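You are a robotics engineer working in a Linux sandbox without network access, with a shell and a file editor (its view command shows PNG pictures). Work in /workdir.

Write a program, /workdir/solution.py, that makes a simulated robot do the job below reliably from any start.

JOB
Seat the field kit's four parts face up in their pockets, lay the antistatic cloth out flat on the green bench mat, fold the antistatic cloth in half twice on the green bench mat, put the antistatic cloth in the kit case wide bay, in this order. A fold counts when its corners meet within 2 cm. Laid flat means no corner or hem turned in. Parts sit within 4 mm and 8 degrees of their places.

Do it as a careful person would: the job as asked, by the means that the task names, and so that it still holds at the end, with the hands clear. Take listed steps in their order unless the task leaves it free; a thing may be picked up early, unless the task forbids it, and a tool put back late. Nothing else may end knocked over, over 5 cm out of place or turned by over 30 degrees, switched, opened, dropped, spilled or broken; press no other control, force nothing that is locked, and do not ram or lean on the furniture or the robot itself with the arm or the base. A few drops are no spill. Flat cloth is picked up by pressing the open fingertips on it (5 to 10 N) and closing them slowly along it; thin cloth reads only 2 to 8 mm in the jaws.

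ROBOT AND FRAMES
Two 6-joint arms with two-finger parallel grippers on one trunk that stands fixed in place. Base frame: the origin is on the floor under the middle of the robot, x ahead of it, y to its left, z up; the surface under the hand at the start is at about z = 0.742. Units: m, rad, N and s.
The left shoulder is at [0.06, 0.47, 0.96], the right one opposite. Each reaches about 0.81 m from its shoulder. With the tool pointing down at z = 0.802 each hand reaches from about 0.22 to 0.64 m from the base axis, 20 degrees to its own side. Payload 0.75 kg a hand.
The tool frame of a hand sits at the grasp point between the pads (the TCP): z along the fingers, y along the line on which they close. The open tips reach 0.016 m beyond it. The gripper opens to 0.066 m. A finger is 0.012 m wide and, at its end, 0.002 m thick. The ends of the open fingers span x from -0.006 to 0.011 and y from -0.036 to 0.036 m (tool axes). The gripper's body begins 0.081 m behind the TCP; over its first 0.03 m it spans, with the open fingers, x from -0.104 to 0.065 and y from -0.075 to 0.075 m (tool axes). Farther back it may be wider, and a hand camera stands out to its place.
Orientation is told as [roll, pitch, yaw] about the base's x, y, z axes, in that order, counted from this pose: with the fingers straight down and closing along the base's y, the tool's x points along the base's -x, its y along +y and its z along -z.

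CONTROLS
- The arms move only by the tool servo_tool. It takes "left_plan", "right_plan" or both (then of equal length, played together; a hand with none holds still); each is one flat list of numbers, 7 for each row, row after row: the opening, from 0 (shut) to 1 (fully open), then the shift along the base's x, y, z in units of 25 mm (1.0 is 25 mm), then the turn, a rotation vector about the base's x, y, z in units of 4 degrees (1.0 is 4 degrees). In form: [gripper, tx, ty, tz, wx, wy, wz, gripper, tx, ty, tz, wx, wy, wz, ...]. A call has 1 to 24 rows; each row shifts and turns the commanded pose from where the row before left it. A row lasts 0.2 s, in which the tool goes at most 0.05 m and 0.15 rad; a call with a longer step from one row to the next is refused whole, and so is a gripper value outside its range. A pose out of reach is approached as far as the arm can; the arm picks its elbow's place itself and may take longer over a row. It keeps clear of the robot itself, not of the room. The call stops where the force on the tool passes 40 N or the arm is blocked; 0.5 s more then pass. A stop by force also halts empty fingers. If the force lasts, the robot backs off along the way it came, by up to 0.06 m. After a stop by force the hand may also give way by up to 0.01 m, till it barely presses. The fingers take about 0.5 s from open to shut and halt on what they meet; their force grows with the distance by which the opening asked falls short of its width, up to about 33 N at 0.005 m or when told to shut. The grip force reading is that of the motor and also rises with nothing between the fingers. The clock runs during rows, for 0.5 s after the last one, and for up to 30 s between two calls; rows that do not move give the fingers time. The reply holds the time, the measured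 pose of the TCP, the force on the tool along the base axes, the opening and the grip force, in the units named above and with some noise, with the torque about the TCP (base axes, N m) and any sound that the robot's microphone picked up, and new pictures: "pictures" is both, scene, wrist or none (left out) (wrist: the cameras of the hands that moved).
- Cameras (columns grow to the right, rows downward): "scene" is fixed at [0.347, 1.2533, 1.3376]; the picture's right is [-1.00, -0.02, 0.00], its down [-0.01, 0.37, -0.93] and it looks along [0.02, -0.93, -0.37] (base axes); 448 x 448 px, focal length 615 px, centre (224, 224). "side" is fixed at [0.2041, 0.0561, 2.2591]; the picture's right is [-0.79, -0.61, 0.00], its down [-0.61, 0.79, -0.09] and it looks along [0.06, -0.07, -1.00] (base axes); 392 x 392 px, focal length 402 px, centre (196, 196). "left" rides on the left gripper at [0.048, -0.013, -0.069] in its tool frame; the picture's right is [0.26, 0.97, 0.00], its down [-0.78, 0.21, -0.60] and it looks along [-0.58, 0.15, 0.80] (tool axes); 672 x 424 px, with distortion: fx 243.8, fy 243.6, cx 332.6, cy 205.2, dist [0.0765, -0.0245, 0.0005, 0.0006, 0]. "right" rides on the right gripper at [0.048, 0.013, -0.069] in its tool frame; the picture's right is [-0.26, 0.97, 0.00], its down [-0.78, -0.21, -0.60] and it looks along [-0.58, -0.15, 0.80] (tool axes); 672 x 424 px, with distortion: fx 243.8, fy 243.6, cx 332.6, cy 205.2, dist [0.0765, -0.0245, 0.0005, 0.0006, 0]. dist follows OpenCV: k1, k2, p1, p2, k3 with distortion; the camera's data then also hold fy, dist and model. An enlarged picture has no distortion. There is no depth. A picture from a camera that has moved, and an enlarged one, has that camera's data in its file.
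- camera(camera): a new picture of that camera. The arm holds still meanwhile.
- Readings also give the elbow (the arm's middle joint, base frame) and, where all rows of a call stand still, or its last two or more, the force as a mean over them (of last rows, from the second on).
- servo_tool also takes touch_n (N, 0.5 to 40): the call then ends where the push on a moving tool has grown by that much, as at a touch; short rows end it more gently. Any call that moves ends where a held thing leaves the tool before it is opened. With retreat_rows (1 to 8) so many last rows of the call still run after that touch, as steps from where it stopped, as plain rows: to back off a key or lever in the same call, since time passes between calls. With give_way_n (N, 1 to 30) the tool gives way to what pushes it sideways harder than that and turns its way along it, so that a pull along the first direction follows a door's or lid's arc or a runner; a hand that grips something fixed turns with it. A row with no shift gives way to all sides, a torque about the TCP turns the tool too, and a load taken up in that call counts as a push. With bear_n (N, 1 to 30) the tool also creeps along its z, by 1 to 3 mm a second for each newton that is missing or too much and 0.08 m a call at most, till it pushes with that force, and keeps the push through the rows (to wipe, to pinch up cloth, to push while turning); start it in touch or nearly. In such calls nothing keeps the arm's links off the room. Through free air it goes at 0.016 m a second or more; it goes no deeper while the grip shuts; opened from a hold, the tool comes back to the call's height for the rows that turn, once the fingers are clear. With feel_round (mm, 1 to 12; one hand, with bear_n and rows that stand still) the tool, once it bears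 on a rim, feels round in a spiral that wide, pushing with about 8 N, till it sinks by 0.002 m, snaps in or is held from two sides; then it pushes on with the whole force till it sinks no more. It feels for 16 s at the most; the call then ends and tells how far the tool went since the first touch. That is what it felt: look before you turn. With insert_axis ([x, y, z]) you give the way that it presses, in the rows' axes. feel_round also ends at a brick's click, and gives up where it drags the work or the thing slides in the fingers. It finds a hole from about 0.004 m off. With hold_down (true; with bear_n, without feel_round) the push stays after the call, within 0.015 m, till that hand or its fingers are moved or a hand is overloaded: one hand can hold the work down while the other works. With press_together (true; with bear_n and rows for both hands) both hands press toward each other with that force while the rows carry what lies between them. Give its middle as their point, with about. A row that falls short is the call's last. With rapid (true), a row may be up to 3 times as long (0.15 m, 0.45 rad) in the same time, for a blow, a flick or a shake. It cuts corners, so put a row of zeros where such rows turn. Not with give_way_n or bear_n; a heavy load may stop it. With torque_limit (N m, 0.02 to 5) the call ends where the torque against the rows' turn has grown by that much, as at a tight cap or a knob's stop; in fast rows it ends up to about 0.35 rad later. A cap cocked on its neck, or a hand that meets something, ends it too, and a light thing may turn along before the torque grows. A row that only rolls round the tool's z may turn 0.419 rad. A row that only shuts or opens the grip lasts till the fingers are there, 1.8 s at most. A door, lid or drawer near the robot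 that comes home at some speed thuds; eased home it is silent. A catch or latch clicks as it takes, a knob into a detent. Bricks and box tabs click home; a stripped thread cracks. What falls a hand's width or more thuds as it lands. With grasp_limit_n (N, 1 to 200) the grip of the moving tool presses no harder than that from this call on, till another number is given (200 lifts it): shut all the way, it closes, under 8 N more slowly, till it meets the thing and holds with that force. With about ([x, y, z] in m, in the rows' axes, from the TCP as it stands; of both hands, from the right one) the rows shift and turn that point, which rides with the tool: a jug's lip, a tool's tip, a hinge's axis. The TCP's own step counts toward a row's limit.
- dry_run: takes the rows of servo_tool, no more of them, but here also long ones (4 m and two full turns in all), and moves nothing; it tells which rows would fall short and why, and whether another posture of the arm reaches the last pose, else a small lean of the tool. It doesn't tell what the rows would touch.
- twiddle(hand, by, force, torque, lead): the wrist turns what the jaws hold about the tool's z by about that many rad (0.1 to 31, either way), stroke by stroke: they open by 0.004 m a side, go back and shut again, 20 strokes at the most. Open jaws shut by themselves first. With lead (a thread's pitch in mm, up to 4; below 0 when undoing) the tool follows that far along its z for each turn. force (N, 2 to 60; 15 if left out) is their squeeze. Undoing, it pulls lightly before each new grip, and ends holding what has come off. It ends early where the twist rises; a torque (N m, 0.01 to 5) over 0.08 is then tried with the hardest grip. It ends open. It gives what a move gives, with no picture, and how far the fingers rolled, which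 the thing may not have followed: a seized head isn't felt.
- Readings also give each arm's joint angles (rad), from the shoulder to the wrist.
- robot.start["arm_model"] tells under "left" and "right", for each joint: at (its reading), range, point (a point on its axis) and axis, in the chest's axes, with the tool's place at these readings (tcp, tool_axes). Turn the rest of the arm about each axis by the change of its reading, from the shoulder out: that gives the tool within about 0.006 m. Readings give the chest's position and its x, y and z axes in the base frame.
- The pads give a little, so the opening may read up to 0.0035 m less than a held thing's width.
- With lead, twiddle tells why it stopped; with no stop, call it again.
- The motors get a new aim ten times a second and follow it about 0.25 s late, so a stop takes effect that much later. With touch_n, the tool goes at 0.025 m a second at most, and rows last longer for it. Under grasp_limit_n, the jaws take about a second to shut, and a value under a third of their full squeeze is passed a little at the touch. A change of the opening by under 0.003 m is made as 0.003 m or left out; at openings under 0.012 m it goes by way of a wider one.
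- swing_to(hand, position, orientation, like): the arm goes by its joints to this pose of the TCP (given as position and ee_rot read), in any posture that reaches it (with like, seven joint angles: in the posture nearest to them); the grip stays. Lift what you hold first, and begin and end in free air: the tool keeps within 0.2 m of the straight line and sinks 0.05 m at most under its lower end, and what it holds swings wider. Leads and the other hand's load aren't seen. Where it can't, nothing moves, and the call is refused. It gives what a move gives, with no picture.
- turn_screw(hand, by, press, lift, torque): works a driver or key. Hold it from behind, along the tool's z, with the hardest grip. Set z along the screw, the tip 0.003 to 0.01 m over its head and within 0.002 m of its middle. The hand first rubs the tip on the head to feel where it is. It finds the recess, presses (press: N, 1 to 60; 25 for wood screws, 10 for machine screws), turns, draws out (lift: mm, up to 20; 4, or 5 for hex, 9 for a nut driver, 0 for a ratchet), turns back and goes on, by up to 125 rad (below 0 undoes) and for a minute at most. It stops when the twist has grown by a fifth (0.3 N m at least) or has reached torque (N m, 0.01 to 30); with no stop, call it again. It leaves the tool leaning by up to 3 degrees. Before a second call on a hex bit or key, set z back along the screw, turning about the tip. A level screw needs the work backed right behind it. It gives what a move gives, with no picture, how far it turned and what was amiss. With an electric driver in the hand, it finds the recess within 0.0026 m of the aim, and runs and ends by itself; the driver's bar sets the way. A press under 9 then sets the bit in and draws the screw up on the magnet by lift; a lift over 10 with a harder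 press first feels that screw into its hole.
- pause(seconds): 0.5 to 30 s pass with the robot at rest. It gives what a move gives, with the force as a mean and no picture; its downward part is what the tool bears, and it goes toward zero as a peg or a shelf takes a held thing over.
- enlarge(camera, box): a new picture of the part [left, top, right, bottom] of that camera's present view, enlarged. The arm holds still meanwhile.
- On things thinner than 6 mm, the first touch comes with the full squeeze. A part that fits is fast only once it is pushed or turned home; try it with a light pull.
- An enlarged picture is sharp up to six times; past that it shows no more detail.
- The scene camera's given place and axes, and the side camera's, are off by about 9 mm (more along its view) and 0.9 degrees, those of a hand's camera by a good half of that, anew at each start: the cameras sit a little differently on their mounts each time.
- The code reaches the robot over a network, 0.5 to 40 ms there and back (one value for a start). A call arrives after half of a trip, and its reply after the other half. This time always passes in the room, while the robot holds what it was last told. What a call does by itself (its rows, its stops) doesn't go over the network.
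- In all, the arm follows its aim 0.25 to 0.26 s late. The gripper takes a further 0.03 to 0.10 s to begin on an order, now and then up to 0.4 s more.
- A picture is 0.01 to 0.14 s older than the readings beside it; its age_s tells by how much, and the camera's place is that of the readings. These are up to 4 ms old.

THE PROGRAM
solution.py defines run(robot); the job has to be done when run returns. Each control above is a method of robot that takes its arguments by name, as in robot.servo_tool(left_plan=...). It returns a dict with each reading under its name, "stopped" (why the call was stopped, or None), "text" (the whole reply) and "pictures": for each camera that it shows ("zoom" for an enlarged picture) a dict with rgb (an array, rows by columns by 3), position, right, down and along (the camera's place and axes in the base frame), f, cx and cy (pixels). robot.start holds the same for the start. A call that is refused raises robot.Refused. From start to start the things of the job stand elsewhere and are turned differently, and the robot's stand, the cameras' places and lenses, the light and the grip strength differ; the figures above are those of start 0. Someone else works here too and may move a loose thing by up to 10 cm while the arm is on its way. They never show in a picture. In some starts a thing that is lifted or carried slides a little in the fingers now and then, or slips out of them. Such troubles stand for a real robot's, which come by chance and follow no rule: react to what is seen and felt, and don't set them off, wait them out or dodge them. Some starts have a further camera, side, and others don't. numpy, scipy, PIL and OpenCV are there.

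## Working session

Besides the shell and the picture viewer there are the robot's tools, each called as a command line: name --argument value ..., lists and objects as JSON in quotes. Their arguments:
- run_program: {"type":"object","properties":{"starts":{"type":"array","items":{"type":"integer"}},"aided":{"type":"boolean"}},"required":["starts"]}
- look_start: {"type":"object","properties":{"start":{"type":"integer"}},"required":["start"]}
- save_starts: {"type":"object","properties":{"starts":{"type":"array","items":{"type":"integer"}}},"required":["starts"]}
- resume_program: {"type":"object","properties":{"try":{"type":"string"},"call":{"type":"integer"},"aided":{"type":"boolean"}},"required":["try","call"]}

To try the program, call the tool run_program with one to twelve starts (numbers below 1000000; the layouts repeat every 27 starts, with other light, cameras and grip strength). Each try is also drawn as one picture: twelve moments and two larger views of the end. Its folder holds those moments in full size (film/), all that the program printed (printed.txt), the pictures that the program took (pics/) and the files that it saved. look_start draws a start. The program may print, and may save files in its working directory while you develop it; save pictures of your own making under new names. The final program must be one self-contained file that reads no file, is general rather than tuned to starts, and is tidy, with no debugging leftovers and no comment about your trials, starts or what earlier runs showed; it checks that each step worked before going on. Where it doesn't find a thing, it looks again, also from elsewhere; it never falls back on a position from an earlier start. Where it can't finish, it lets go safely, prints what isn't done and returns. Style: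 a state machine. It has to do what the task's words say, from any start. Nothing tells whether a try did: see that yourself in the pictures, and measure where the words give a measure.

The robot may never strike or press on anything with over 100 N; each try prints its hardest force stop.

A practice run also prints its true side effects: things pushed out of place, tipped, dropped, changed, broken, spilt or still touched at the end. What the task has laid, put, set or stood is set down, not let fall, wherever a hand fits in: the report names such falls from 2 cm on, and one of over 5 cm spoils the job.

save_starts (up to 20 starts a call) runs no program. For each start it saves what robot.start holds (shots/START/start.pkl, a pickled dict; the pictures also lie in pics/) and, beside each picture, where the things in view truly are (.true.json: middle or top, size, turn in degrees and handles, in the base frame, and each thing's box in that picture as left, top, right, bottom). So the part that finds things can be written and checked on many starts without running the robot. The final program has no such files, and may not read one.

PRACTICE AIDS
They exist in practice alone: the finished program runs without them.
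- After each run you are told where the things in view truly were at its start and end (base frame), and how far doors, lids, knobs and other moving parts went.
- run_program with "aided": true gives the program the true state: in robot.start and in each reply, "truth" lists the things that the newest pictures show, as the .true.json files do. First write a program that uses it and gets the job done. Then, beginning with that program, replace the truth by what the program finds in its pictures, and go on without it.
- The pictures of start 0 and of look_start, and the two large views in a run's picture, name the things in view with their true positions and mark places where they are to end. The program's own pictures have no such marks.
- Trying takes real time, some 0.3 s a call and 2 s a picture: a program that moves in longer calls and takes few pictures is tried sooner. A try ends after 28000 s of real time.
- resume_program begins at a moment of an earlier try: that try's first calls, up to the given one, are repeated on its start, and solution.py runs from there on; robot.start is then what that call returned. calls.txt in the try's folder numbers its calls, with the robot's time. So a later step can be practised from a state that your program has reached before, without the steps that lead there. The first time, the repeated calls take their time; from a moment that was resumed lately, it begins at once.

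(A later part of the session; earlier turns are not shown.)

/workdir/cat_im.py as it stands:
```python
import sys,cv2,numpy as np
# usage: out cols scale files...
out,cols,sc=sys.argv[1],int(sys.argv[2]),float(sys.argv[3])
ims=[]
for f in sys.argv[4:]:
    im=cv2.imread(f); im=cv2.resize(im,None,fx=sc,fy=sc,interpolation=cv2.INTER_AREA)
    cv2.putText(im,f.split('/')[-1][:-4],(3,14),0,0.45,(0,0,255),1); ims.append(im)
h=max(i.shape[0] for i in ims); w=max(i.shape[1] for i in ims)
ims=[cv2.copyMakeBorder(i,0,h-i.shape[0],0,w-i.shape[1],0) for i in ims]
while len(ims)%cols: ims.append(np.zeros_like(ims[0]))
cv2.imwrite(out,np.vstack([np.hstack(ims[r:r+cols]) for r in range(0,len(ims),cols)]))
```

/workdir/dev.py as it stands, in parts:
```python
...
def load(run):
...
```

```bash
cd /workdir && cat src/60_flatten.py src/70_fold.py src/dev_draw.py src/dev_log.py b.sh
```

```text
# ---------------------------------------------------------------- laying the cloth flat

def tip_pinches(tip, bite=0.028):
    return [Pinch(tip.point, tip.inward, bite), Pinch(tip.point, tip.inward, bite + 0.014)]


def top_layer_pinches(tip):
    return [Pinch(tip.point, tip.inward, 0.04 + inset, -inset) for inset in (0.004, 0.012, 0.02)]


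def edge_pinches(shape, index, bites=(0.02, 0.028, 0.038)):
    return [Pinch(*shape.edge(index), bite) for bite in bites]


def assign_hands(rig, mat, one, other):
    """Which hand takes which list of pinches, or None if neither way works."""
    for left, right in sorted([(one, other), (other, one)], key=lambda pair: pair[1][0].edge[1] - pair[0][0].edge[1]):
        if (abs(wrap(heading(left[0].edge - right[0].edge) - np.pi / 2)) < 1.7
                and plan_pinches(rig, {rig.left: left[0], rig.right: right[0]}, mat.level)):
            return {rig.left: left, rig.right: right}
    return None


def hem_holds(rig, mat, shape, luck):
    """Two-handed holds on the straight edges that leave a square corner, the most promising first."""
    holds = []
    for tip, sense in itertools.product([tip for tip in shape.tips if tip.square], (1, -1)):
        last, end = shape.straight_from(tip, sense)
        length, bow = distance(tip.point, shape.point(last)), shape.bow(tip.index, last)
        if not 0.23 < length < 0.37:
            continue
        whole = bool(end and end.square and length > 0.31)
        inset = sense * (8 if whole else 10)
        hands = assign_hands(rig, mat, edge_pinches(shape, tip.index + inset),
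                             tip_pinches(end) if end and end.angle < 1.3 else edge_pinches(shape, last - inset))
        if hands:
            skew = abs(wrap(heading(tip.point - shape.point(last)) - np.pi / 2, np.pi))
            holds.append((min(length, 0.335) + 0.04 * whole - bow - 0.04 * skew + luck.normal(0, 0.005), hands, whole and skew < 0.5))
    return [hold[1:] for hold in sorted(holds, key=lambda hold: -hold[0])]


def diagonal_hold(rig, mat, shape):
    """For cloth drawn out long: its leading end, and a hem a little way from the trailing corner."""
    if shape.length < 0.37 or len(shape.tips) < 2:
        return None
    ends = max(itertools.combinations(shape.tips, 2), key=lambda pair: distance(pair[0].point, pair[1].point))
    trailing, leading = sorted(ends, key=lambda tip: tip.point[1])
    if not 1.0 < trailing.angle < 2.0:
        return None
    steps = max((shape.straight_from(trailing, sense)[0] - trailing.index for sense in (1, -1)), key=abs)
    index = trailing.index + np.sign(steps) * int(np.clip(abs(steps) - 3, 16, 40))
    return assign_hands(rig, mat, tip_pinches(leading), edge_pinches(shape, index))


def draw_out(rig, mat, shape, luck):
    """Lifts the cloth by one corner and draws it out over the mat, so that another corner trails."""
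    arm = rig.right
    drawn = shape.centre[1] > mat.right
    tips = sorted(shape.tips, key=lambda tip: tip.angle - 6 * distance(tip.point, shape.centre)
                  + 8 * tip.point[1] * drawn + luck.normal(0, 0.25))
    tips += [Tip(index, *shape.edge(index), np.pi) for index in luck.integers(len(shape.points), size=12)]
    tip = next((tip for tip in tips if tip.point[1] > mat.right - 0.24 and tip_pinches(tip)[0].plan(arm, mat.level)), None)
    if tip is None:
        raise Trouble("the cloth is out of reach")
    if not take_up(rig, mat.level, {arm: tip_pinches(tip) + top_layer_pinches(tip)[1:2]}):
        return shape.centre
    start, first_yaw = arm.pose()[0][:2], arm.yaw
    yaw = 0.5 + wrap(first_yaw + np.pi / 2 - heading(tip.inward) - 0.5, np.pi)
    top, end = mat.centre + [-0.09, -0.36], mat.centre + [-0.09, 0.18]

    def through(stations):
        return {arm: [within_reach(arm, at(point, mat.level + height), turned, mat.level) for point, height, turned in stations]}
    stop = rig.move(through([(start, 0.15, first_yaw), ((start + top) / 2, 0.33, (first_yaw + yaw) / 2), (top, 0.46, yaw)]), 0.2)
    stop = stop or rig.grip({arm: 0}, 3) or rig.move(through(
        [(top + (end - top) * 0.87 * share, 0.45 - 0.41 * share, yaw) for share in (0.25, 0.5, 0.75, 1)] + [(end, 0.012, yaw)]), 0.15)
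    if stop:
        raise Trouble("drawing the cloth out: " + stop)
    let_go(rig, [arm], (0, 1))
    return mat.centre + [-0.09, -0.05]


def hang(pair, centre, height):
    """Lifts the cloth clear of the bench and brings it square to the robot above the given point."""
    pair.carry([(pair.centre + (centre - pair.centre) * share, min(level, height), pair.angle + (np.pi / 2 - pair.angle) * share)
                for share, level in ((0.05, 0.13), (0.3, 0.25), (0.65, height), (1, height))], 0.17)
    pair.rig.grip({arm: 0 for arm in pair.rig.arms}, 3)


def lay_out(rig, mat, hands, depth, backwards=False):
    """Hangs the cloth from both hands and lays it down, drawing it smooth. Tells whether it was taken up."""
    held = take_up(rig, mat.level, hands)
    if not held:
        return False
    pair = Pair(rig, mat.level, held)
    y = mat.left - 0.025 - max(CLOTH_SIDE, pair.span + 0.02) / 2
    first, last = (mat.near + depth + 0.07, mat.near + 0.045) if backwards else (mat.near - 0.005, mat.near + depth + 0.015)
    hang(pair, np.array([first, y]), depth + 0.05)
    stations = [(0, depth + 0.01), (0.3, depth * 0.73)]
    stations += [(0.6, depth * 0.38), (0.88, 0.04), (1, 0.012)] if backwards else [(0.6, depth * 0.48), (0.88, 0.08), (1, 0.04)]
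    pair.carry([(np.array([first + (last - first) * share, y]), height, np.pi / 2) for share, height in stations], 0.12)
    let_go(rig, rig.arms, (np.sign(last - first), 0))
    return True


def lies_flat(shape, mat):
    corners = shape.corners()
    sides = np.linalg.norm(corners - np.roll(corners, 1, 0), axis=1)
    missing = max(np.linalg.norm(shape.points - corner, axis=1).min() for corner in corners)
    overhang = (abs(mat.to_local(corners)) - MAT_HALF).max()
    log('flat?', shape.cover, sides, missing, overhang)
    return shape.cover > 0.96 and sides.min() > CLOTH_SIDE - 0.014 and missing < 0.013 and overhang < 0.004


class Spreader:
    """Chooses and does the next move that opens the cloth further."""

    def __init__(self, rig, mat):
        self.rig, self.mat, self.luck = rig, mat, np.random.default_rng(0)
        self.best, self.idle, self.backwards, self.slanted = 0.0, 0, False, False

    def step(self, shape):
        """Returns where the cloth should lie afterwards."""
        rig, mat = self.rig, self.mat
        self.idle = 0 if shape.cover > min(self.best + 0.04, 0.8) else self.idle + 1
        self.best = max(self.best, shape.cover)
        holds = hem_holds(rig, mat, shape, self.luck) if shape.cover > 0.38 else []
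        diagonal = None if holds or (self.slanted and shape.cover < 0.42) else diagonal_hold(rig, mat, shape)
        self.slanted = bool(diagonal)
        if self.idle > 3 or not (holds or diagonal):
            self.best, self.idle = (0.0, 0) if self.idle > 3 else (self.best, self.idle)
            tag('drag')  # dev
            return draw_out(rig, mat, shape, self.luck)
        hands, clean = holds[0] if holds else (diagonal, False)
        self.backwards = clean and shape.cover > 0.88 and not self.backwards
        tag('back' if self.backwards else 'hem' if holds else 'kite')  # dev
        laid = lay_out(rig, mat, hands, CLOTH_SIDE - 0.02 if holds else 0.28, self.backwards)
        return mat.centre + [-0.05, 0] if laid else shape.centre


# ---------------------------------------------------------------- folding

def free_end(rig, mat, guess, width):
    """The cloth's end that lies on the mat, as a frame on the middle of its edge with x into the cloth."""
    chart, cloth, bench = chart_cloth([rig.look(arm) for arm in rig.arms], mat)
    cells = np.vstack([np.zeros((0, 2))] + [outline(patch) for patch in blobs(cloth, 200)])
    normals = outward(cloth, cells)
    bare = sample(bench.astype(float), cells + 4 * normals) > 0.5
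    points, normals = chart.places(cells[bare] + 0.5 * normals[bare]), normals[bare][:, ::-1] @ guess.axes
    along, across = guess.to_local(points).T
    edge = (normals[:, 0] < -0.8) & (abs(along) < 0.07) & (abs(across) < width / 2 + 0.03)
    if edge.sum() < 30:
        raise Trouble("the cloth's free end isn't to be seen")
    sides = ((abs(normals[:, 1]) > 0.8) & (along < np.median(along[edge]) + 0.06)
             & (abs(normals[:, 1] * across - width / 2) < 0.05))

    def errors(x):
        local = Frame(*x[:3]).to_local(points)
        return np.r_[local[edge, 0], abs(local[sides, 1]) - x[3] / 2, 3 * (x[3] - width), 0.05 * guess.to_local(x[:2])[1]]
    fit = least_squares(errors, np.r_[guess.numbers(), width], loss="soft_l1", f_scale=0.002).x
    log('end', fit, guess.numbers(), edge.sum(), (sides & (across > 0)).sum(), (sides & (across < 0)).sum(), K())
    tag('end'); seen(rig, None); draw([(Frame(*fit[:3]).to_base([0, s * fit[3] / 2]), fit[2] + np.pi / 2, 0.02) for s in (1, -1)] + [(fit[:2], fit[2], fit[3])])  # dev
    return Frame(*fit[:3]), fit[3]


def fold_once(rig, mat, shape):
    """Hangs the cloth from its near hem, lays the free half down and brings the hem back onto its end."""
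    left, right = rig.arms
    corners = dict(zip(rig.arms, shape.corners()))
    along = unit(corners[left] - corners[right])
    held = take_up(rig, mat.level, {
        arm: [Pinch(shape.edge_near(corners[arm] - arm.side * X.inset1 * along)[0], -left_of(along), bite)
              for bite in (0.022, 0.028, 0.034)] for arm in rig.arms})
    if not held:
        raise Trouble("the hem can't be taken up")
    pair = Pair(rig, mat.level, held)
    off_middle = (pair.centre - (corners[left] + corners[right]) / 2) @ along
    depth = CLOTH_SIDE - np.mean([pinch.depth for pinch in held.values()])
    place = Frame(mat.near + 0.03, np.clip(-0.14, mat.right + 0.19, mat.left - 0.195), 0)
    body = pair.centre - 0.08 * left_of(along)

    def station(forward, height, splay=(0.0, 0.0), pitch=0.0):
        return place.to_base([forward, 0]), height, np.pi / 2, (pitch, pitch), splay
    pair.carry([((pair.centre + body) / 2, 0.12, pair.angle), (body, 0.25, pair.angle), (body, depth + 0.03, pair.angle),
                station(-0.02, depth + 0.03)], 0.14)
    rig.grip({left: 0, right: 0}, 3)
    pair.carry([station(-0.02, depth + 0.005), station(0.06, depth - 0.035), station(0.195, 0.2, pitch=X.rev / 2), station(0.245, 0.115, pitch=X.rev),
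                station(0.15, 0.125, (-0.1, -0.2))], 0.1)
    end, _ = free_end(rig, mat, place, CLOTH_SIDE - 0.002)
    goals = {arm: end.to_base([held[arm].depth + X.out1, off_middle + arm.side * pair.span / 2]) for arm in rig.arms}
    goal, angle, inward = (goals[left] + goals[right]) / 2, heading(goals[left] - goals[right]), direction(end.yaw)
    pitch = np.full(2, X.pitch1)
    pair.carry([(goal + 0.07 * inward, 0.085, angle, pitch / 2), (goal + 0.015 * inward, 0.035, angle, pitch)], 0.08)
    pair.arrive(goal, 0.014, angle, pitch)
    log('placed', [(a.pose()[0] - at(goals[a], mat.level)) * 1e3 for a in rig.arms], [held[a].depth for a in rig.arms])
    let_go(rig, rig.arms, -inward)
    return end.to_base([CLOTH_SIDE / 4, 0])


def fold_again(rig, mat, shape):
    """Takes the strip's left end, tows the other end within reach of both hands and turns the first over onto it."""
    left, right = rig.arms
    near_left, near_right, far_right, far_left = shape.corners()
    along = unit(far_left - near_left)
    inward = -left_of(along)
    held = {}
    for arm, point in ((left, far_left - 0.02 * along), (right, near_left + X.inset2 * along)):
        taken = take_up(rig, mat.level, {arm: [Pinch(shape.edge_near(point)[0], inward, X.bite2, X.margin2)]}, X.lift2)
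        if not taken:
            raise Trouble("the strip's end can't be taken up")
        held.update(taken)
        if arm is left:
            rig.move({left: [(at(held[left].held, mat.level + X.lift2), leaned(tool_axes(left.yaw), -inward, X.aside))]}, 0.06)
    pair = Pair(rig, mat.level, held)
    inset, depth = (held[right].held - near_left) @ along, CLOTH_SIDE - held[right].depth
    far_end = (near_right + far_right) / 2
    aside = (pair.centre - far_end) @ along
    tow = max(0.0, min(mat.left - 0.185, -0.1) - far_end[1])
    place, apart = Frame(*(far_end - tow * inward), heading(-inward)), (0.0, 0.0)

    def station(forward, height, pitch=(0.55, -0.4)):
        return place.to_base([forward, -aside]), height, pair.angle, pitch
    pair.carry([(pair.centre, 0.06, pair.angle, (0.7, -0.2))], 0.08)
    peek(rig, right, 'R pinched'); peek(rig, left, 'L pinched')  # dev
    pair.carry([station(depth - 0.6 * tow - 0.03, 0.13), station(depth - 0.05, 0.13), station(0.22, 0.14), station(0.15, 0.135)], 0.08)
    end, width = free_end(rig, mat, place, distance(far_right, near_right))
    goals = {right: end.to_base([held[right].depth + X.out2, width / 2 - inset])}
    goals[left] = end.to_base([held[left].depth + X.out2, width / 2 - inset - pair.span])
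    goal, angle, inward = (goals[left] + goals[right]) / 2, heading(goals[left] - goals[right]), direction(end.yaw)
    pitch = np.array(X.pitch2)
    pair.carry([(goal + 0.07 * inward, 0.095, angle, pitch), (goal + 0.015 * inward, 0.045, angle, pitch)], 0.08)
    pair.arrive(goal, 0.02, angle, pitch, apart)
    log('placed', [(a.pose()[0] - at(goals[a], mat.level)) * 1e3 for a in rig.arms], [held[a].depth for a in rig.arms])
    peek(rig, right, 'placed'); scene_zoom(rig, at(goal, mat.level + 0.02), 0.3)  # dev
    for arm in rig.arms:
        let_go(rig, [arm], -inward)
    return end.to_base([CLOTH_SIDE / 4, 0])


class X: attempts=2; across=0.9; step=0.006; margin2=0.007; lift2=0.015; aside=0.85; pitch2=(0.55,-0.5); last=2; gain=0.7; lead=0.0025; bear=1; rolling=1; sink=0.001; maxroll=0.3; pics={}; force=6.5; rev=0.7; pitch1=0.6; thick=0.002; inset1=0.025; out1=-0.003; inset2=0.048; bite2=0.02; creep=0.0; out2=0.0
def peek(rig,arm,what): rig.robot.camera(camera=arm.name); log('peek',what,K())
class W: k=0; tag='heap'; robot=None
def log(*a): W.robot.say(*a)
def tag(t): W.tag=t
def K(): return (np.array(W.robot.truth['antistatic cloth']['own_corners'])*1e3-[0,0,742]).round().astype(int).tolist() if 'antistatic cloth' in W.robot.truth else None
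def spread():
    if not K(): return None
    k=np.array(K(),float); d=np.linalg.norm(k[:,None]-k,axis=-1); return np.sort(d[np.triu_indices(4,1)]).round().astype(int).tolist()
def charted(chart,rgb,mat): W.ch,W.im,W.mat=chart,np.clip(rgb,0,255).astype(np.uint8),mat
def seen(rig,sh):
    t=W.robot.truth.get('antistatic cloth'); W.title=W.tag+(' %.2f'%sh.cover if sh else '')
    if t:
        for p in t['own_corners']: cv2.circle(W.im,tuple(W.ch.cells(p).round().astype(int).tolist()),3,(0,0,255),-1)
        W.title+=' %.2f'%t['lies_open']
    if sh: log('SEEN',W.k+1,W.title,K(),[(round(np.degrees(t.angle))) for t in sh.tips])
    W.k+=1; draw()
def draw(marks=()):
    if not hasattr(W,'title'): return
    for p,line,o in marks:
        n=direction(line+np.pi/2)*o/2; cv2.line(W.im,*[tuple(W.ch.cells(q).round().astype(int).tolist()) for q in (p-n,p+n)],(255,255,0),2)
    y0=int(W.ch.cells([0,W.mat.centre[1]-0.5])[0]); im=W.im[20:380,max(y0,0):y0+510][::-1,::-1].copy(); cv2.putText(im,W.title,(5,28),0,1.0,(255,0,0),2)
    cv2.imwrite('m%02d.png'%W.k,im[:,:,::-1])
def zoom(rig,a,p,size):
    v=rig.look(a); px=v.pixels(at(p,0.745)); r=size/2*243/np.linalg.norm(at(p,0.745)-v.position)
    if v.inside(px,5): rig.robot.enlarge(camera=a.name,box=[int(max(px[0]-r*1.58,0)),int(max(px[1]-r,0)),int(min(px[0]+r*1.58,671)),int(min(px[1]+r,423))])
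def scene_zoom(rig,p,size):
    pic=rig.robot.start['pictures']['scene']; ax=np.array([pic['right'],pic['down'],pic['along']]); l=ax@(p-np.array(pic['position'])); c=l[:2]/l[2]*pic['f']+[pic['cx'],pic['cy']]; r=size/2*pic['f']/l[2]
    rig.robot.enlarge(camera='scene',box=[int(max(c[0]-r,0)),int(max(c[1]-r,0)),int(min(c[0]+r,447)),int(min(c[1]+r,447))])
def saved(rig,mat): W.robot.save(dict({a.name:(a.offsets,a.mount,a.gains,a.fingers) for a in rig.arms},mat=None if mat is None else [*mat.numbers(),mat.level]))
def guarded(body,resume=False):
    def run(robot):
        import traceback
        W.robot=robot=Logged(robot); W.hist=[]; W.mat=None; rig=None
        try:
            if resume: rig,mat=resumed(robot)
            else: rig=Rig(robot); mat=survey(rig); log('mat',mat.numbers(),mat.level)
            W.mat=mat; body(rig,mat)
        except Exception as e: log(traceback.format_exc() if not isinstance(e,Trouble) else e); W.hist.append('EXC '+repr(e)[:90])
        print(robot.t,*W.hist); saved(rig,W.mat)
    return run


import pickle, time
class Logged:
    def __init__(s,robot):
        s.robot=robot; s.start=robot.start; s.Refused=robot.Refused; s.log=[('start',{},robot.start,None)]; s.truth={}; s.f=open('log.txt','w'); s.upd(robot.start); s.t=0; s.t0=time.time()
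    def upd(s,r):
        for t in r.get('truth',[]) or []: s.truth[t['name']]=t
    def __getattr__(s,name):
        def f(**kw):
            r=getattr(s.robot,name)(**kw); s.upd(r); s.t=r.get('time',s.t)
            s.log.append((name,kw,r,None))
            if r['stopped'] and 'as much as was asked' not in r['stopped']: s.say('STOP',r['stopped'][:200])
            return r
        return f
    def say(s,*a):
        with np.printoptions(precision=4,suppress=True,linewidth=200): print(len(s.log)-1,'t%.0f'%s.t,*[round(x,4) if isinstance(x,float) else x for x in a],file=s.f,flush=True)
    def save(s,extra=None):
        s.say('real',time.time()-s.t0)
        out=[]
        for n,kw,r,_ in s.log:
            r=dict(r); r['pictures']={c:dict(p,rgb=cv2.imencode('.jpg',p['rgb'],[1,97,cv2.IMWRITE_JPEG_SAMPLING_FACTOR,cv2.IMWRITE_JPEG_SAMPLING_FACTOR_444])[1]) for c,p in (r.get('pictures') or {}).items()}; out.append((n,kw,r))
        pickle.dump((out,extra),open('log.pkl','wb'))
cat src/[1-8]*.py src/dev_log.py src/dev_draw.py $@ > solution.py && python -m py_compile solution.py
```

```bash
cd /workdir && cat g5m.py g4m.py h2m.py dev.py mkres.py tr.py mm.py
```

```text
def flatten(rig,mat,good=None):
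    guess=mat.centre+[-0.03,-0.35]; sp=Spreader(rig,mat)
    for k in range(16):
        sh=see_cloth(rig,mat,guess); W.hist.append(W.title[0]+W.title[-3:])
        try:
            if sh.cover>0.8 and lies_flat(sh,mat): log('FLAT'); return sh
            guess=sp.step(sh)
        except Trouble as e: log('TROUBLE',e); W.hist.append('TROUBLE'); put_cloth_down(rig,mat); guess=mat.centre
def folds(rig,mat,sh):
    guess=fold_once(rig,mat,sh); tag('fold1'); sh=see_cloth(rig,mat,guess); c=sh.corners(); W.hist.append(spread()[:2]); log('FOLD1',spread(),c.round(4).tolist()); scene_zoom(rig,at(c[0],mat.level),0.15)
    guess=fold_again(rig,mat,sh); tag('fold2'); sh=see_cloth(rig,mat,guess); c=sh.corners(); W.hist.append(spread()); log('FOLD2',spread(),c.round(4).tolist()); zoom(rig,rig.right,sh.centre,0.25); scene_zoom(rig,at(sh.centre,mat.level+0.02),0.3)
def body(rig,mat):
    rng=np.random.default_rng(int(abs(sum(W.robot.start['left_position']))*1e5)); L,R=rig.arms
    sh=flatten(rig,mat)
    if not sh: return
    V=list(itertools.product((0,1.2),range(3))); 
    for i in rng.permutation(6):
        rev,fin=V[i]; inset=float(rng.choice([0.025,0.05])); k0=np.array(K()); near=np.argsort(k0[:,0])[:2]
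        c=dict(zip(rig.arms,sh.corners())); u=unit(c[L]-c[R]); v=-left_of(u)
        held=take_up(rig,mat.level,{a:[Pinch(sh.edge_near(c[a]-a.side*inset*u)[0],v,b) for b in(0.024,0.028,0.034)] for a in rig.arms})
        if not held: continue
        P=Pair(rig,mat.level,held); goal=np.mean([p.edge+p.depth*v for p in held.values()],0); pitch,h=[(0,0.012),(0.6,0.014),(0.5,0.03)][fin]; pitch=np.full(2,pitch)
        P.carry([(goal+0.03*v,0.08,P.angle),(goal+0.11*v,0.15,P.angle,(rev*0.8,rev*0.8))],0.12); rig.grip({L:0,R:0},3)
        P.carry([(goal+0.05*v,0.085,P.angle,pitch),(goal+0.015*v,0.04,P.angle,pitch)],0.1); P.arrive(goal+v*0.004*(fin==2),h,P.angle,pitch); let_go(rig,rig.arms,-v)
        tag('t%d%d'%(rev,fin)); sh=see_cloth(rig,mat,sh.centre); k=np.array(K())
        log('VAR',[rev,fin,inset,k0[near,2].tolist(),k[near,2].tolist(),((k-k0)[near,:2]@v).round().tolist(),sh.cover.round(2).item()])
    folds(rig,mat,sh)
run=guarded(body)
def body(rig,mat):
    sh=see_cloth(rig,mat,mat.centre+[-0.1,0]); log(K()); X.pics=dict(pictures='wrist')
    guess=fold_again(rig,mat,sh); tag('fold2'); sh=see_cloth(rig,mat,guess); c=sh.corners(); W.hist.append(spread()); log('FOLD2',spread(),c.round(4).tolist()); zoom(rig,rig.right,sh.centre,0.25); scene_zoom(rig,at(sh.centre,mat.level+0.02),0.3)
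run=guarded(body,True)
def body(rig,mat):
    L,R=rig.arms
    sh=see_cloth(rig,mat,mat.centre+[-0.1,0]); nl,nr,fr,fl=sh.corners(); u=unit(fl-nl); v=-left_of(u)
    T=[(R,nr+0.07*u+0.012*v+0.0*u,-v,'2lay'),(R,nl+0.06*u,v,'2lay'),(R,nl-0.02*u-0.0*v+0.06*v,v,'mat'),(L,fl-0.03*u,v,'2lay'),(L,fl-0.06*u-0.045*v,v,'mat')]
    T[0]=(R,nr+0.07*u,-v,'2lay'); T[2]=(R,nl+0.03*u-0.04*v,v,'mat')
    for a,p,d,name in T:
        o=rig.arms[a is L]; rig.travel({o:parked(o)})
        P=Pinch(p if name=='mat' else sh.edge_near(p)[0],d,0.03,0.009); X.thick=0.008; X.maxroll=0.5
        if not P.plan(a,mat.level): log('no pose'); continue
        a.opening=P.opening; tip,ax=P.pose
        rig.move({a:[(tip+0.08*UP,ax),(tip+0.02*UP,ax)]}); rig.settle({a:(tip+0.018*UP,ax)},0.002,2); rig.move({a:[(tip+0.003*UP,ax)]},0.06); rig.settle({a:(tip+0.003*UP,ax)},0.0015,3)
        rig.grip({a:a.opening},8,bear_n=7); way=at(P.closing,0); out=[]
        for s in [0]+[-1]*9+[1]*7:
            spin=np.cross(way,UP)*0.03*s
            if s: rig.shift({a:[(a.opening,(1e-4*UP-np.cross(spin,ax@a.TIP))/3,spin/3)]*3},bear_n=7)
            t,A=a.pose(); y=A[:,1]*np.sign(A[:,1]@way); out.append((y[2]*P.opening*1e3,(t[2]-mat.level)*1e3,(t-tip)@way*1e3))
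        log('V',a.name,name,'tilt %.2f'%np.arccos(-ax[2,2]),np.round(out,2).tolist())
        rig.move({a:[shifted(a,0.07*UP)]})
run=guarded(body,True)
import glob,pickle,sys
exec(''.join(open(f).read() for f in sorted(glob.glob('/workdir/src/[0-9]*.py'))))
np.set_printoptions(suppress=True,precision=4,linewidth=170)
class FakeRobot:
    def __init__(s,start): s.start=start
def load(run):
    L,extra=pickle.load(open(glob.glob(f'/workdir/runs/{run}')[0]+'/log.pkl','rb'))
    for n,kw,r in L:
        for p in r['pictures'].values(): p['rgb']=cv2.imdecode(p['rgb'],1)
    st=L[0][2]
    if 'arm_model' not in st or 'left' not in st['pictures'] or 'right' not in st['pictures']: st=pickle.load(open('/workdir/shots/%s/start.pkl'%run.split('start')[1],'rb'))
    rig=Rig(FakeRobot(st))
    for a in rig.arms:
        if extra and a.name in extra: a.offsets,a.mount,a.gains=extra[a.name][:3]; a.fingers=(list(extra[a.name])+[None])[3]
    V={i:getattr(rig,kw['camera']).view(list(r['pictures'].values())[0]) for i,(n,kw,r) in enumerate(L) if n in('camera','enlarge') and kw['camera'] in('left','right')}
    return L,rig,V,extra
def ortho(v,x0,x1,y0,y1,z,res):
    X,Y=np.meshgrid(np.arange(x1,x0,-res),np.arange(y1,y0,-res),indexing='ij')
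    px=v.pixels(np.stack([X,Y,np.full_like(X,z)],-1)).astype(np.float32)
    return np.clip(cv2.remap(v.rgb,px[...,0],px[...,1],cv2.INTER_CUBIC),0,255).astype(np.uint8)
def show(ims,cols,out='/workdir/v/a.png',sc=1):
    h=max(i.shape[0] for i in ims); w=max(i.shape[1] for i in ims)
    ims=[cv2.copyMakeBorder(np.clip(i,0,255).astype(np.uint8),0,h-i.shape[0]+2,0,w-i.shape[1]+2,0) for i in ims]
    while len(ims)%cols: ims.append(np.zeros_like(ims[0]))
    m=np.vstack([np.hstack(ims[r:r+cols]) for r in range(0,len(ims),cols)])[:,:,::-1]
    cv2.imwrite(out,m if sc==1 else cv2.resize(m,None,fx=sc,fy=sc,interpolation=cv2.INTER_AREA))

def calls(L,rig,ids,arms=('left','right')):
    for i in ids:
        n,kw,r=L[i]
        if 'left_position' not in r: print(i,n); continue
        for a in rig.arms:
            if a.name in arms:
                a.read(r); p,ax=a.pose(); plan=kw.get(a.name+'_plan')
                print(i,n[:5],a.name[0],'rows',len(plan)//7 if plan else 0,'tip',p,'tilt %.2f'%np.arccos(-ax[2,2]),'q',a.joints[:3].round(2),'F',np.array(r[a.name+'_force']),'gap',a.gap,{k:v for k,v in kw.items() if 'plan' not in k},(r['stopped'] or '')[:30])
from dev import *
import base64,zlib
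D=[]
for name in sys.argv[1:]:
    L,rig,V,extra=load(name)
    st={k:v for k,v in L[0][2].items() if k not in('text','truth')}; st['pictures']={c:{k:(v.tolist() if hasattr(v,'tolist') else v) for k,v in p.items() if k!='rgb'} for c,p in st['pictures'].items()}
    keys=np.array([[r['time'],*r['left_position'],*r['right_position']] for n,kw,r in L if 'left_position' in r],np.float32)
    D.append((name,keys,st,extra['mat'],{a.name:(a.offsets,a.mount,a.gains,np.packbits(a.fingers).tobytes(),a.fingers.shape) for a in rig.arms},{k:v for k,v in extra.items() if k not in('left','right','mat')}))
    print(name,[(i,n[0]) for i,(n,kw,r) in enumerate(L)][-6:])
open('res.py','w').write('''
def resumed(robot):
    import base64,zlib
    D=pickle.loads(zlib.decompress(base64.b64decode(%r)))
    r=robot.pause(seconds=0.5); key=np.array([r['time'],*r['left_position'],*r['right_position']])
    W.name,_,robot.start,m,A,W.more=min(D,key=lambda d:(abs(d[1]-key)@[0.001,1,1,1,1,1,1]).min()); rig=Rig(robot); log('resumed',W.name)
    for a in rig.arms:
        a.offsets,a.mount,a.gains,f,sh=A[a.name]; a.fingers=np.unpackbits(np.frombuffer(f,np.uint8))[:sh[0]*sh[1]].reshape(sh)>0
        a.read(r); a.opening=FULL_OPENING if a.gap>0.06 else (0 if a.gap<0.01 else a.gap)
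    return rig,Mat(*m)
'''%base64.b64encode(zlib.compress(pickle.dumps(D))))
from dev import *
def corners(r):
    t=[x for x in r.get('truth',[]) or [] if 'cloth' in x['name']]
    return (np.array(t[0]['own_corners'])*1e3-[0,0,742]) if t else None
def track(L,ids):
    """corners kept in order over calls"""
    out={}; last=None
    for i in range(ids[0],ids[-1]+1):
        k=corners(L[i][2])
        if k is None: continue
        if last is None: k=k[np.lexsort((k[:,2],-(k[:,1]>k[:,1].mean()).astype(int)))]
        else: k=min((k[list(p)] for p in itertools.permutations(range(4))),key=lambda q:((q-last)**2).sum())
        last=out[i]=k
    return {i:out[i].round().astype(int).tolist() for i in ids if i in out}
def marks(run,keys=('SEEN','slid',' P ','peek R',' end ','placed [','FOLD')):
    L,rig,V,e=load(run); M=[(int(l.split()[0]),' '.join(l.split()[2:])[:70]) for l in open(f'runs/{run}/log.txt') if any(k in l for k in keys)]
    T=track(L,[m[0] for m in M])
    for i,t in M: print(i,t if t.startswith(('slid','P ','FOLD')) else t[:10],T.get(i,'') if not t.startswith(('P ','FOLD')) else '')
if __name__=='__main__':
    for r in sys.argv[1:]: print(r); marks(r)
import sys,glob,cv2,numpy as np
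# usage: run-prefix scale starts... -> v/a.png rows = starts
run,sc=sys.argv[1],float(sys.argv[2]); rows=[]
for s in sys.argv[3:]:
    s,_,rng=s.partition(':'); fs=sorted(glob.glob(f'runs/{run}_start{s}/m*.png'))
    if rng: a,b=rng.split('-'); fs=fs[int(a):int(b) if b else None]
    ims=[cv2.resize(cv2.imread(f)[:,:int(__import__("os").environ.get("WW",999))],None,fx=sc,fy=sc,interpolation=cv2.INTER_AREA) for f in fs]
    h=max(i.shape[0] for i in ims); r=np.hstack([cv2.copyMakeBorder(i,0,h-i.shape[0]+2,0,2,0) for i in ims]); cv2.putText(r,s,(3,h-5),0,0.6,(255,255,255),2); rows.append(r)
w=max(r.shape[1] for r in rows); cv2.imwrite('v/a.png',np.vstack([cv2.copyMakeBorder(r,0,0,0,w-r.shape[1],0) for r in rows]))
```

```bash
cd /workdir && python - <<'E'
import json,glob
for f in sorted(glob.glob('shots/3/pics/*.true.json'))[:1]+sorted(glob.glob('shots/3/*.true.json'))[:0]:
    print(f); 
    d=json.load(open(f))
    for t in (d if isinstance(d,list) else d.get('things',d)): print(t)
E
ls shots/3 shots/3/pics runs/007_start16 runs/007_start16/pics | head -60
```

```text
shots/3/pics/000_left.true.json
{'name': 'strap tester', 'centre': [0.332, 0.181, 0.757], 'size': [0.036, 0.056, 0.034], 'yaw': -105.0, 'tilt': 0, 'foot_top_z': [0.74, 0.774], 'box': [383, 116, 426, 163]}
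{'name': 'earthing block', 'centre': [0.329, 0.248, 0.759], 'size': [0.04, 0.04, 0.039], 'yaw': -81.0, 'tilt': 0, 'foot_top_z': [0.74, 0.779], 'box': [424, 134, 463, 168]}
{'name': 'fuse pack', 'centre': [0.368, 0.352, 0.757], 'size': [0.05, 0.022, 0.034], 'yaw': 118.0, 'tilt': 0, 'foot_top_z': [0.74, 0.774], 'box': [466, 178, 507, 199]}
{'name': 'cord reel', 'centre': [0.264, 0.06, 0.756], 'size': [0.049, 0.049, 0.033], 'yaw': -126.0, 'tilt': 0, 'foot_top_z': [0.74, 0.773], 'box': [328, 45, 364, 88]}
{'name': 'antistatic cloth', 'centre': [0.443, -0.589, 0.759], 'corners': [[0.336, -0.536, 0.752], [0.372, -0.681, 0.741], [0.539, -0.689, 0.746], [0.469, -0.498, 0.76]], 'top_z': 0.802, 'own_corners': [[0.342, -0.54, 0.741], [0.464, -0.523, 0.741], [0.484, -0.696, 0.741], [0.372, -0.681, 0.741]], 'lies_open': 0.25}
{'name': 'green bench mat', 'top': [0.501, -0.19, 0.742], 'size': [0.436, 0.456], 'yaw': -90.0}
{'name': 'kit case wide bay', 'top': [0.565, 0.172, 0.744], 'size': [0.216, 0.216], 'yaw': -90.0}
{'name': 'kit case', 'centre': [0.528, 0.172, 0.753], 'size': [0.3, 0.228, 0.026], 'yaw': -180.0, 'tilt': 0, 'foot_top_z': [0.74, 0.766], 'box': [287, 139, 425, 288]}
runs/007_start16:
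calls.txt
film
film.png
log.pkl
log.txt
pics
printed.txt
solution.py

runs/007_start16/pics:
000_left.json
000_left.png
000_right.json
000_right.png
000_scene.json
000_scene.png
000_side.json
000_side.png
003_right.json
003_right.png
007_right.json
007_right.png
010_right.json
010_right.png
014_right.json
014_right.png
017_right.json
017_right.png
021_right.json
021_right.png
024_left.json
024_left.png
028_left.json
028_left.png
031_left.json
031_left.png
035_left.json
035_left.png
038_left.json
038_left.png
042_left.json
042_left.png
047_left.json
047_left.png
052_left.json
052_left.png
057_left.json
057_left.png
064_left.json
064_left.png
068_left.json
068_left.png

shots/3:
pics
start.pkl

shots/3/pics:
000_left.json
```

View /workdir/start0/pics/000_side.png

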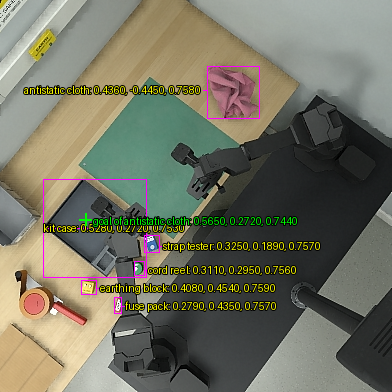

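```bash
cd /workdir && python cat_im.py v/a.png 2 0.9 runs/007_start16/pics/0{47,52,57,64}_left.png
```

```text
(no output)
```

View /workdir/v/a.png

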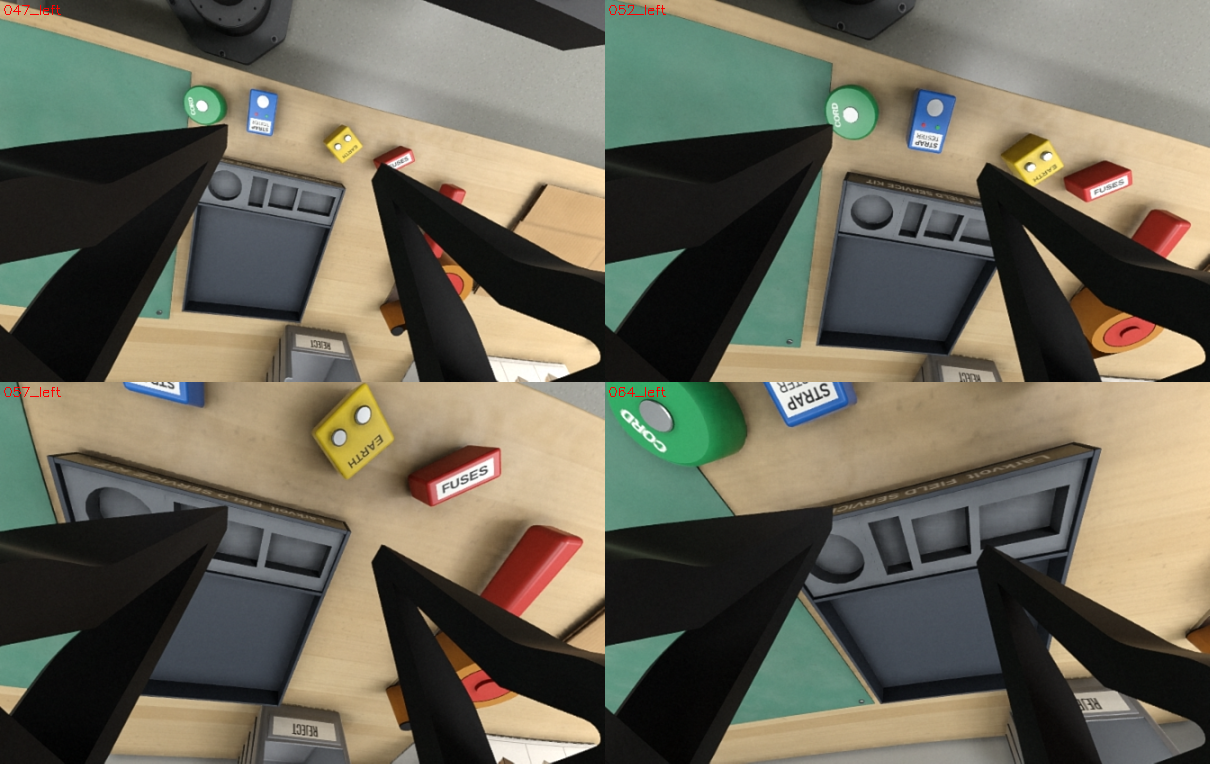

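```bash
cd /workdir && python - <<'E'
import json,glob,numpy as np
for s in range(27):
    T={}
    for f in sorted(glob.glob(f'shots/{s}/pics/*.true.json')):
        d=json.load(open(f))
        for t in (d if isinstance(d,list) else d.get('things',d)): T[t['name']]=t
    c=T['kit case']; m=T['green bench mat']
    o='%2d case %s %s yaw %s mat %s |'%(s,c['centre'][:2],c['size'] if c['size']!=[0.3,0.228,0.026] else '',c['yaw'],m['top'][:2])
    for n in ('strap tester','earthing block','fuse pack','cord reel'):
        t=T.get(n)
        o+=' %s(%d,%d,%d%s)'%(n[0],1e3*t['centre'][0],1e3*(t['centre'][1]-c['centre'][1]),t['yaw'],'' if t['tilt']==0 else ' T%d'%t['tilt']) if t else ' ?'
    print(o,set(T)-{'strap tester','earthing block','fuse pack','cord reel','kit case','green bench mat','kit case wide bay','antistatic cloth'} or '',{tuple(T[n]['size']) for n in ('strap tester','earthing block','fuse pack','cord reel') if n in T}-{(0.036,0.056,0.034),(0.04,0.04,0.039),(0.05,0.022,0.034),(0.049,0.049,0.033)} or '')
E
python - <<'E'
import pickle,cv2,numpy as np,json,glob
ims=[]
for s in range(27):
    st=pickle.load(open(f'/workdir/shots/{s}/start.pkl','rb')); d=json.load(open(f'/workdir/shots/{s}/pics/000_scene.true.json'))
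    d=d if isinstance(d,list) else d['things']
    b=[t for t in d if t['name']=='kit case'][0]['box']; im=st['pictures']['scene']['rgb']
    cx,cy=(b[0]+b[2])//2,(b[1]+b[3])//2
    c=cv2.getRectSubPix(im,(230,110),(cx+25,cy)); ims.append(c)
m=np.vstack([np.hstack(ims[r:r+5]) for r in range(0,25,5)]); cv2.imwrite('/workdir/v/a.png',m[:,:,::-1])
E
```

```text
 0 case [0.528, 0.272]  yaw -180.0 mat [0.5, -0.09] | s(325,-83,-122) e(408,182,27) f(279,162,113) c(311,22,-133)  
 1 case [0.528, 0.272]  yaw -180.0 mat [0.5, -0.09] | s(320,27,-81) e(301,122,-101) f(426,186,-155) c(305,-91,-57)  
 2 case [0.528, 0.222]  yaw -180.0 mat [0.501, -0.14] | s(313,-25,-91) e(319,40,-102) f(322,142,-17) c(324,-99,-177)  
 3 case [0.528, 0.172]  yaw -180.0 mat [0.501, -0.19] | s(332,9,-105) e(329,76,-81) f(368,180,118) c(264,-111,-126)  
 4 case [0.528, 0.272]  yaw -180.0 mat [0.5, -0.09] | s(316,-47,111) e(443,190,-124) f(331,208,179) c(303,32,123)  
 5 case [0.528, 0.272]  yaw -180.0 mat [0.501, -0.09] | s(343,-127,-180 T3) e(331,147,-29) f(429,163,-100) c(311,-2,82)  
 6 case [0.528, 0.272]  yaw -180.0 mat [0.5, -0.09] | s(332,-29,-79) e(342,184,-86) f(330,64,78) c(292,-111,-112)  
 7 case [0.528, 0.272]  yaw -180.0 mat [0.5, -0.09] | s(316,-12,-85) e(376,158,3) f(318,132,97) c(317,-86,-98)  
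 8 case [0.528, 0.272]  yaw -180.0 mat [0.5, -0.09] | s(319,-30,-68) e(305,59,131) f(354,198,96) c(298,-111,58)  
 9 case [0.528, 0.222]  yaw -180.0 mat [0.5, -0.14] | s(321,194,47) e(328,57,-89) f(300,-37,32) c(316,-100,-90)  
10 case [0.528, 0.272]  yaw -180.0 mat [0.5, -0.09] | s(310,74,80) e(334,200,82) f(463,167,136) c(316,-98,153)  
11 case [0.528, 0.272]  yaw -180.0 mat [0.5, -0.09] | s(330,-12,-84) e(341,178,-131) f(316,88,-65) c(305,-91,57)  
12 case [0.528, 0.222]  yaw -180.0 mat [0.501, -0.14] | s(320,-24,-82) e(335,47,-113) f(312,127,-10) c(311,-101,-88)  
13 case [0.528, 0.272]  yaw -180.0 mat [0.501, -0.09] | s(310,-30,-88) e(332,141,-90) f(299,72,-122) c(316,-100,-90)  
14 case [0.528, 0.272]  yaw -180.0 mat [0.5, -0.09] | s(306,-22,-99) e(303,65,-164) f(292,191,-109) c(316,-100,-90)  
15 case [0.528, 0.272]  yaw -180.0 mat [0.5, -0.09] | s(433,167,127) e(303,16,-92) f(315,155,168) c(319,-91,135)  
16 case [0.578, 0.272]  yaw -180.0 mat [0.551, -0.09] | s(347,-40,-86) e(361,86,-35) f(368,176,132) c(357,-115,-164)  
17 case [0.528, 0.272]  yaw -180.0 mat [0.5, -0.09] | s(313,27,-85) e(413,179,-77) f(301,100,-8) c(312,-87,-99)  
18 case [0.528, 0.272]  yaw -180.0 mat [0.5, -0.09] | s(308,-44,-104) e(322,169,-69) f(337,99,-119) c(325,-117,120)  
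19 case [0.528, 0.272]  yaw -180.0 mat [0.5, -0.09] | s(308,-5,107) e(325,73,73) f(438,160,172) c(303,-98,-107)  
20 case [0.528, 0.222]  yaw -180.0 mat [0.5, -0.14] | s(322,-26,-92) e(295,50,-55) f(299,151,107) c(297,-87,-95)  
21 case [0.528, 0.272]  yaw -180.0 mat [0.5, -0.09] | s(325,9,-80) e(390,176,42) f(322,89,-1) c(311,-69,-166)  
22 case [0.528, 0.272]  yaw -180.0 mat [0.5, -0.09] | s(312,-3,-84) e(315,79,-95) f(333,162,-135) c(321,-118,140)  
23 case [0.528, 0.272]  yaw -180.0 mat [0.5, -0.09] | s(320,-42,-172) e(325,127,160) f(338,183,-173) c(324,-125,8 T3)  
24 case [0.528, 0.222]  yaw -180.0 mat [0.5, -0.14] | s(326,10,-89) e(307,196,-52) f(385,163,179) c(298,-82,-84)  
25 case [0.528, 0.272]  yaw -180.0 mat [0.5, -0.09] | s(416,190,-28) e(321,12,-39) f(285,153,102) c(305,-61,-17)  
26 case [0.528, 0.272]  yaw -180.0 mat [0.5, -0.09] | s(310,-44,-79) e(294,194,-85) f(297,9,3) c(312,124,117)  
```

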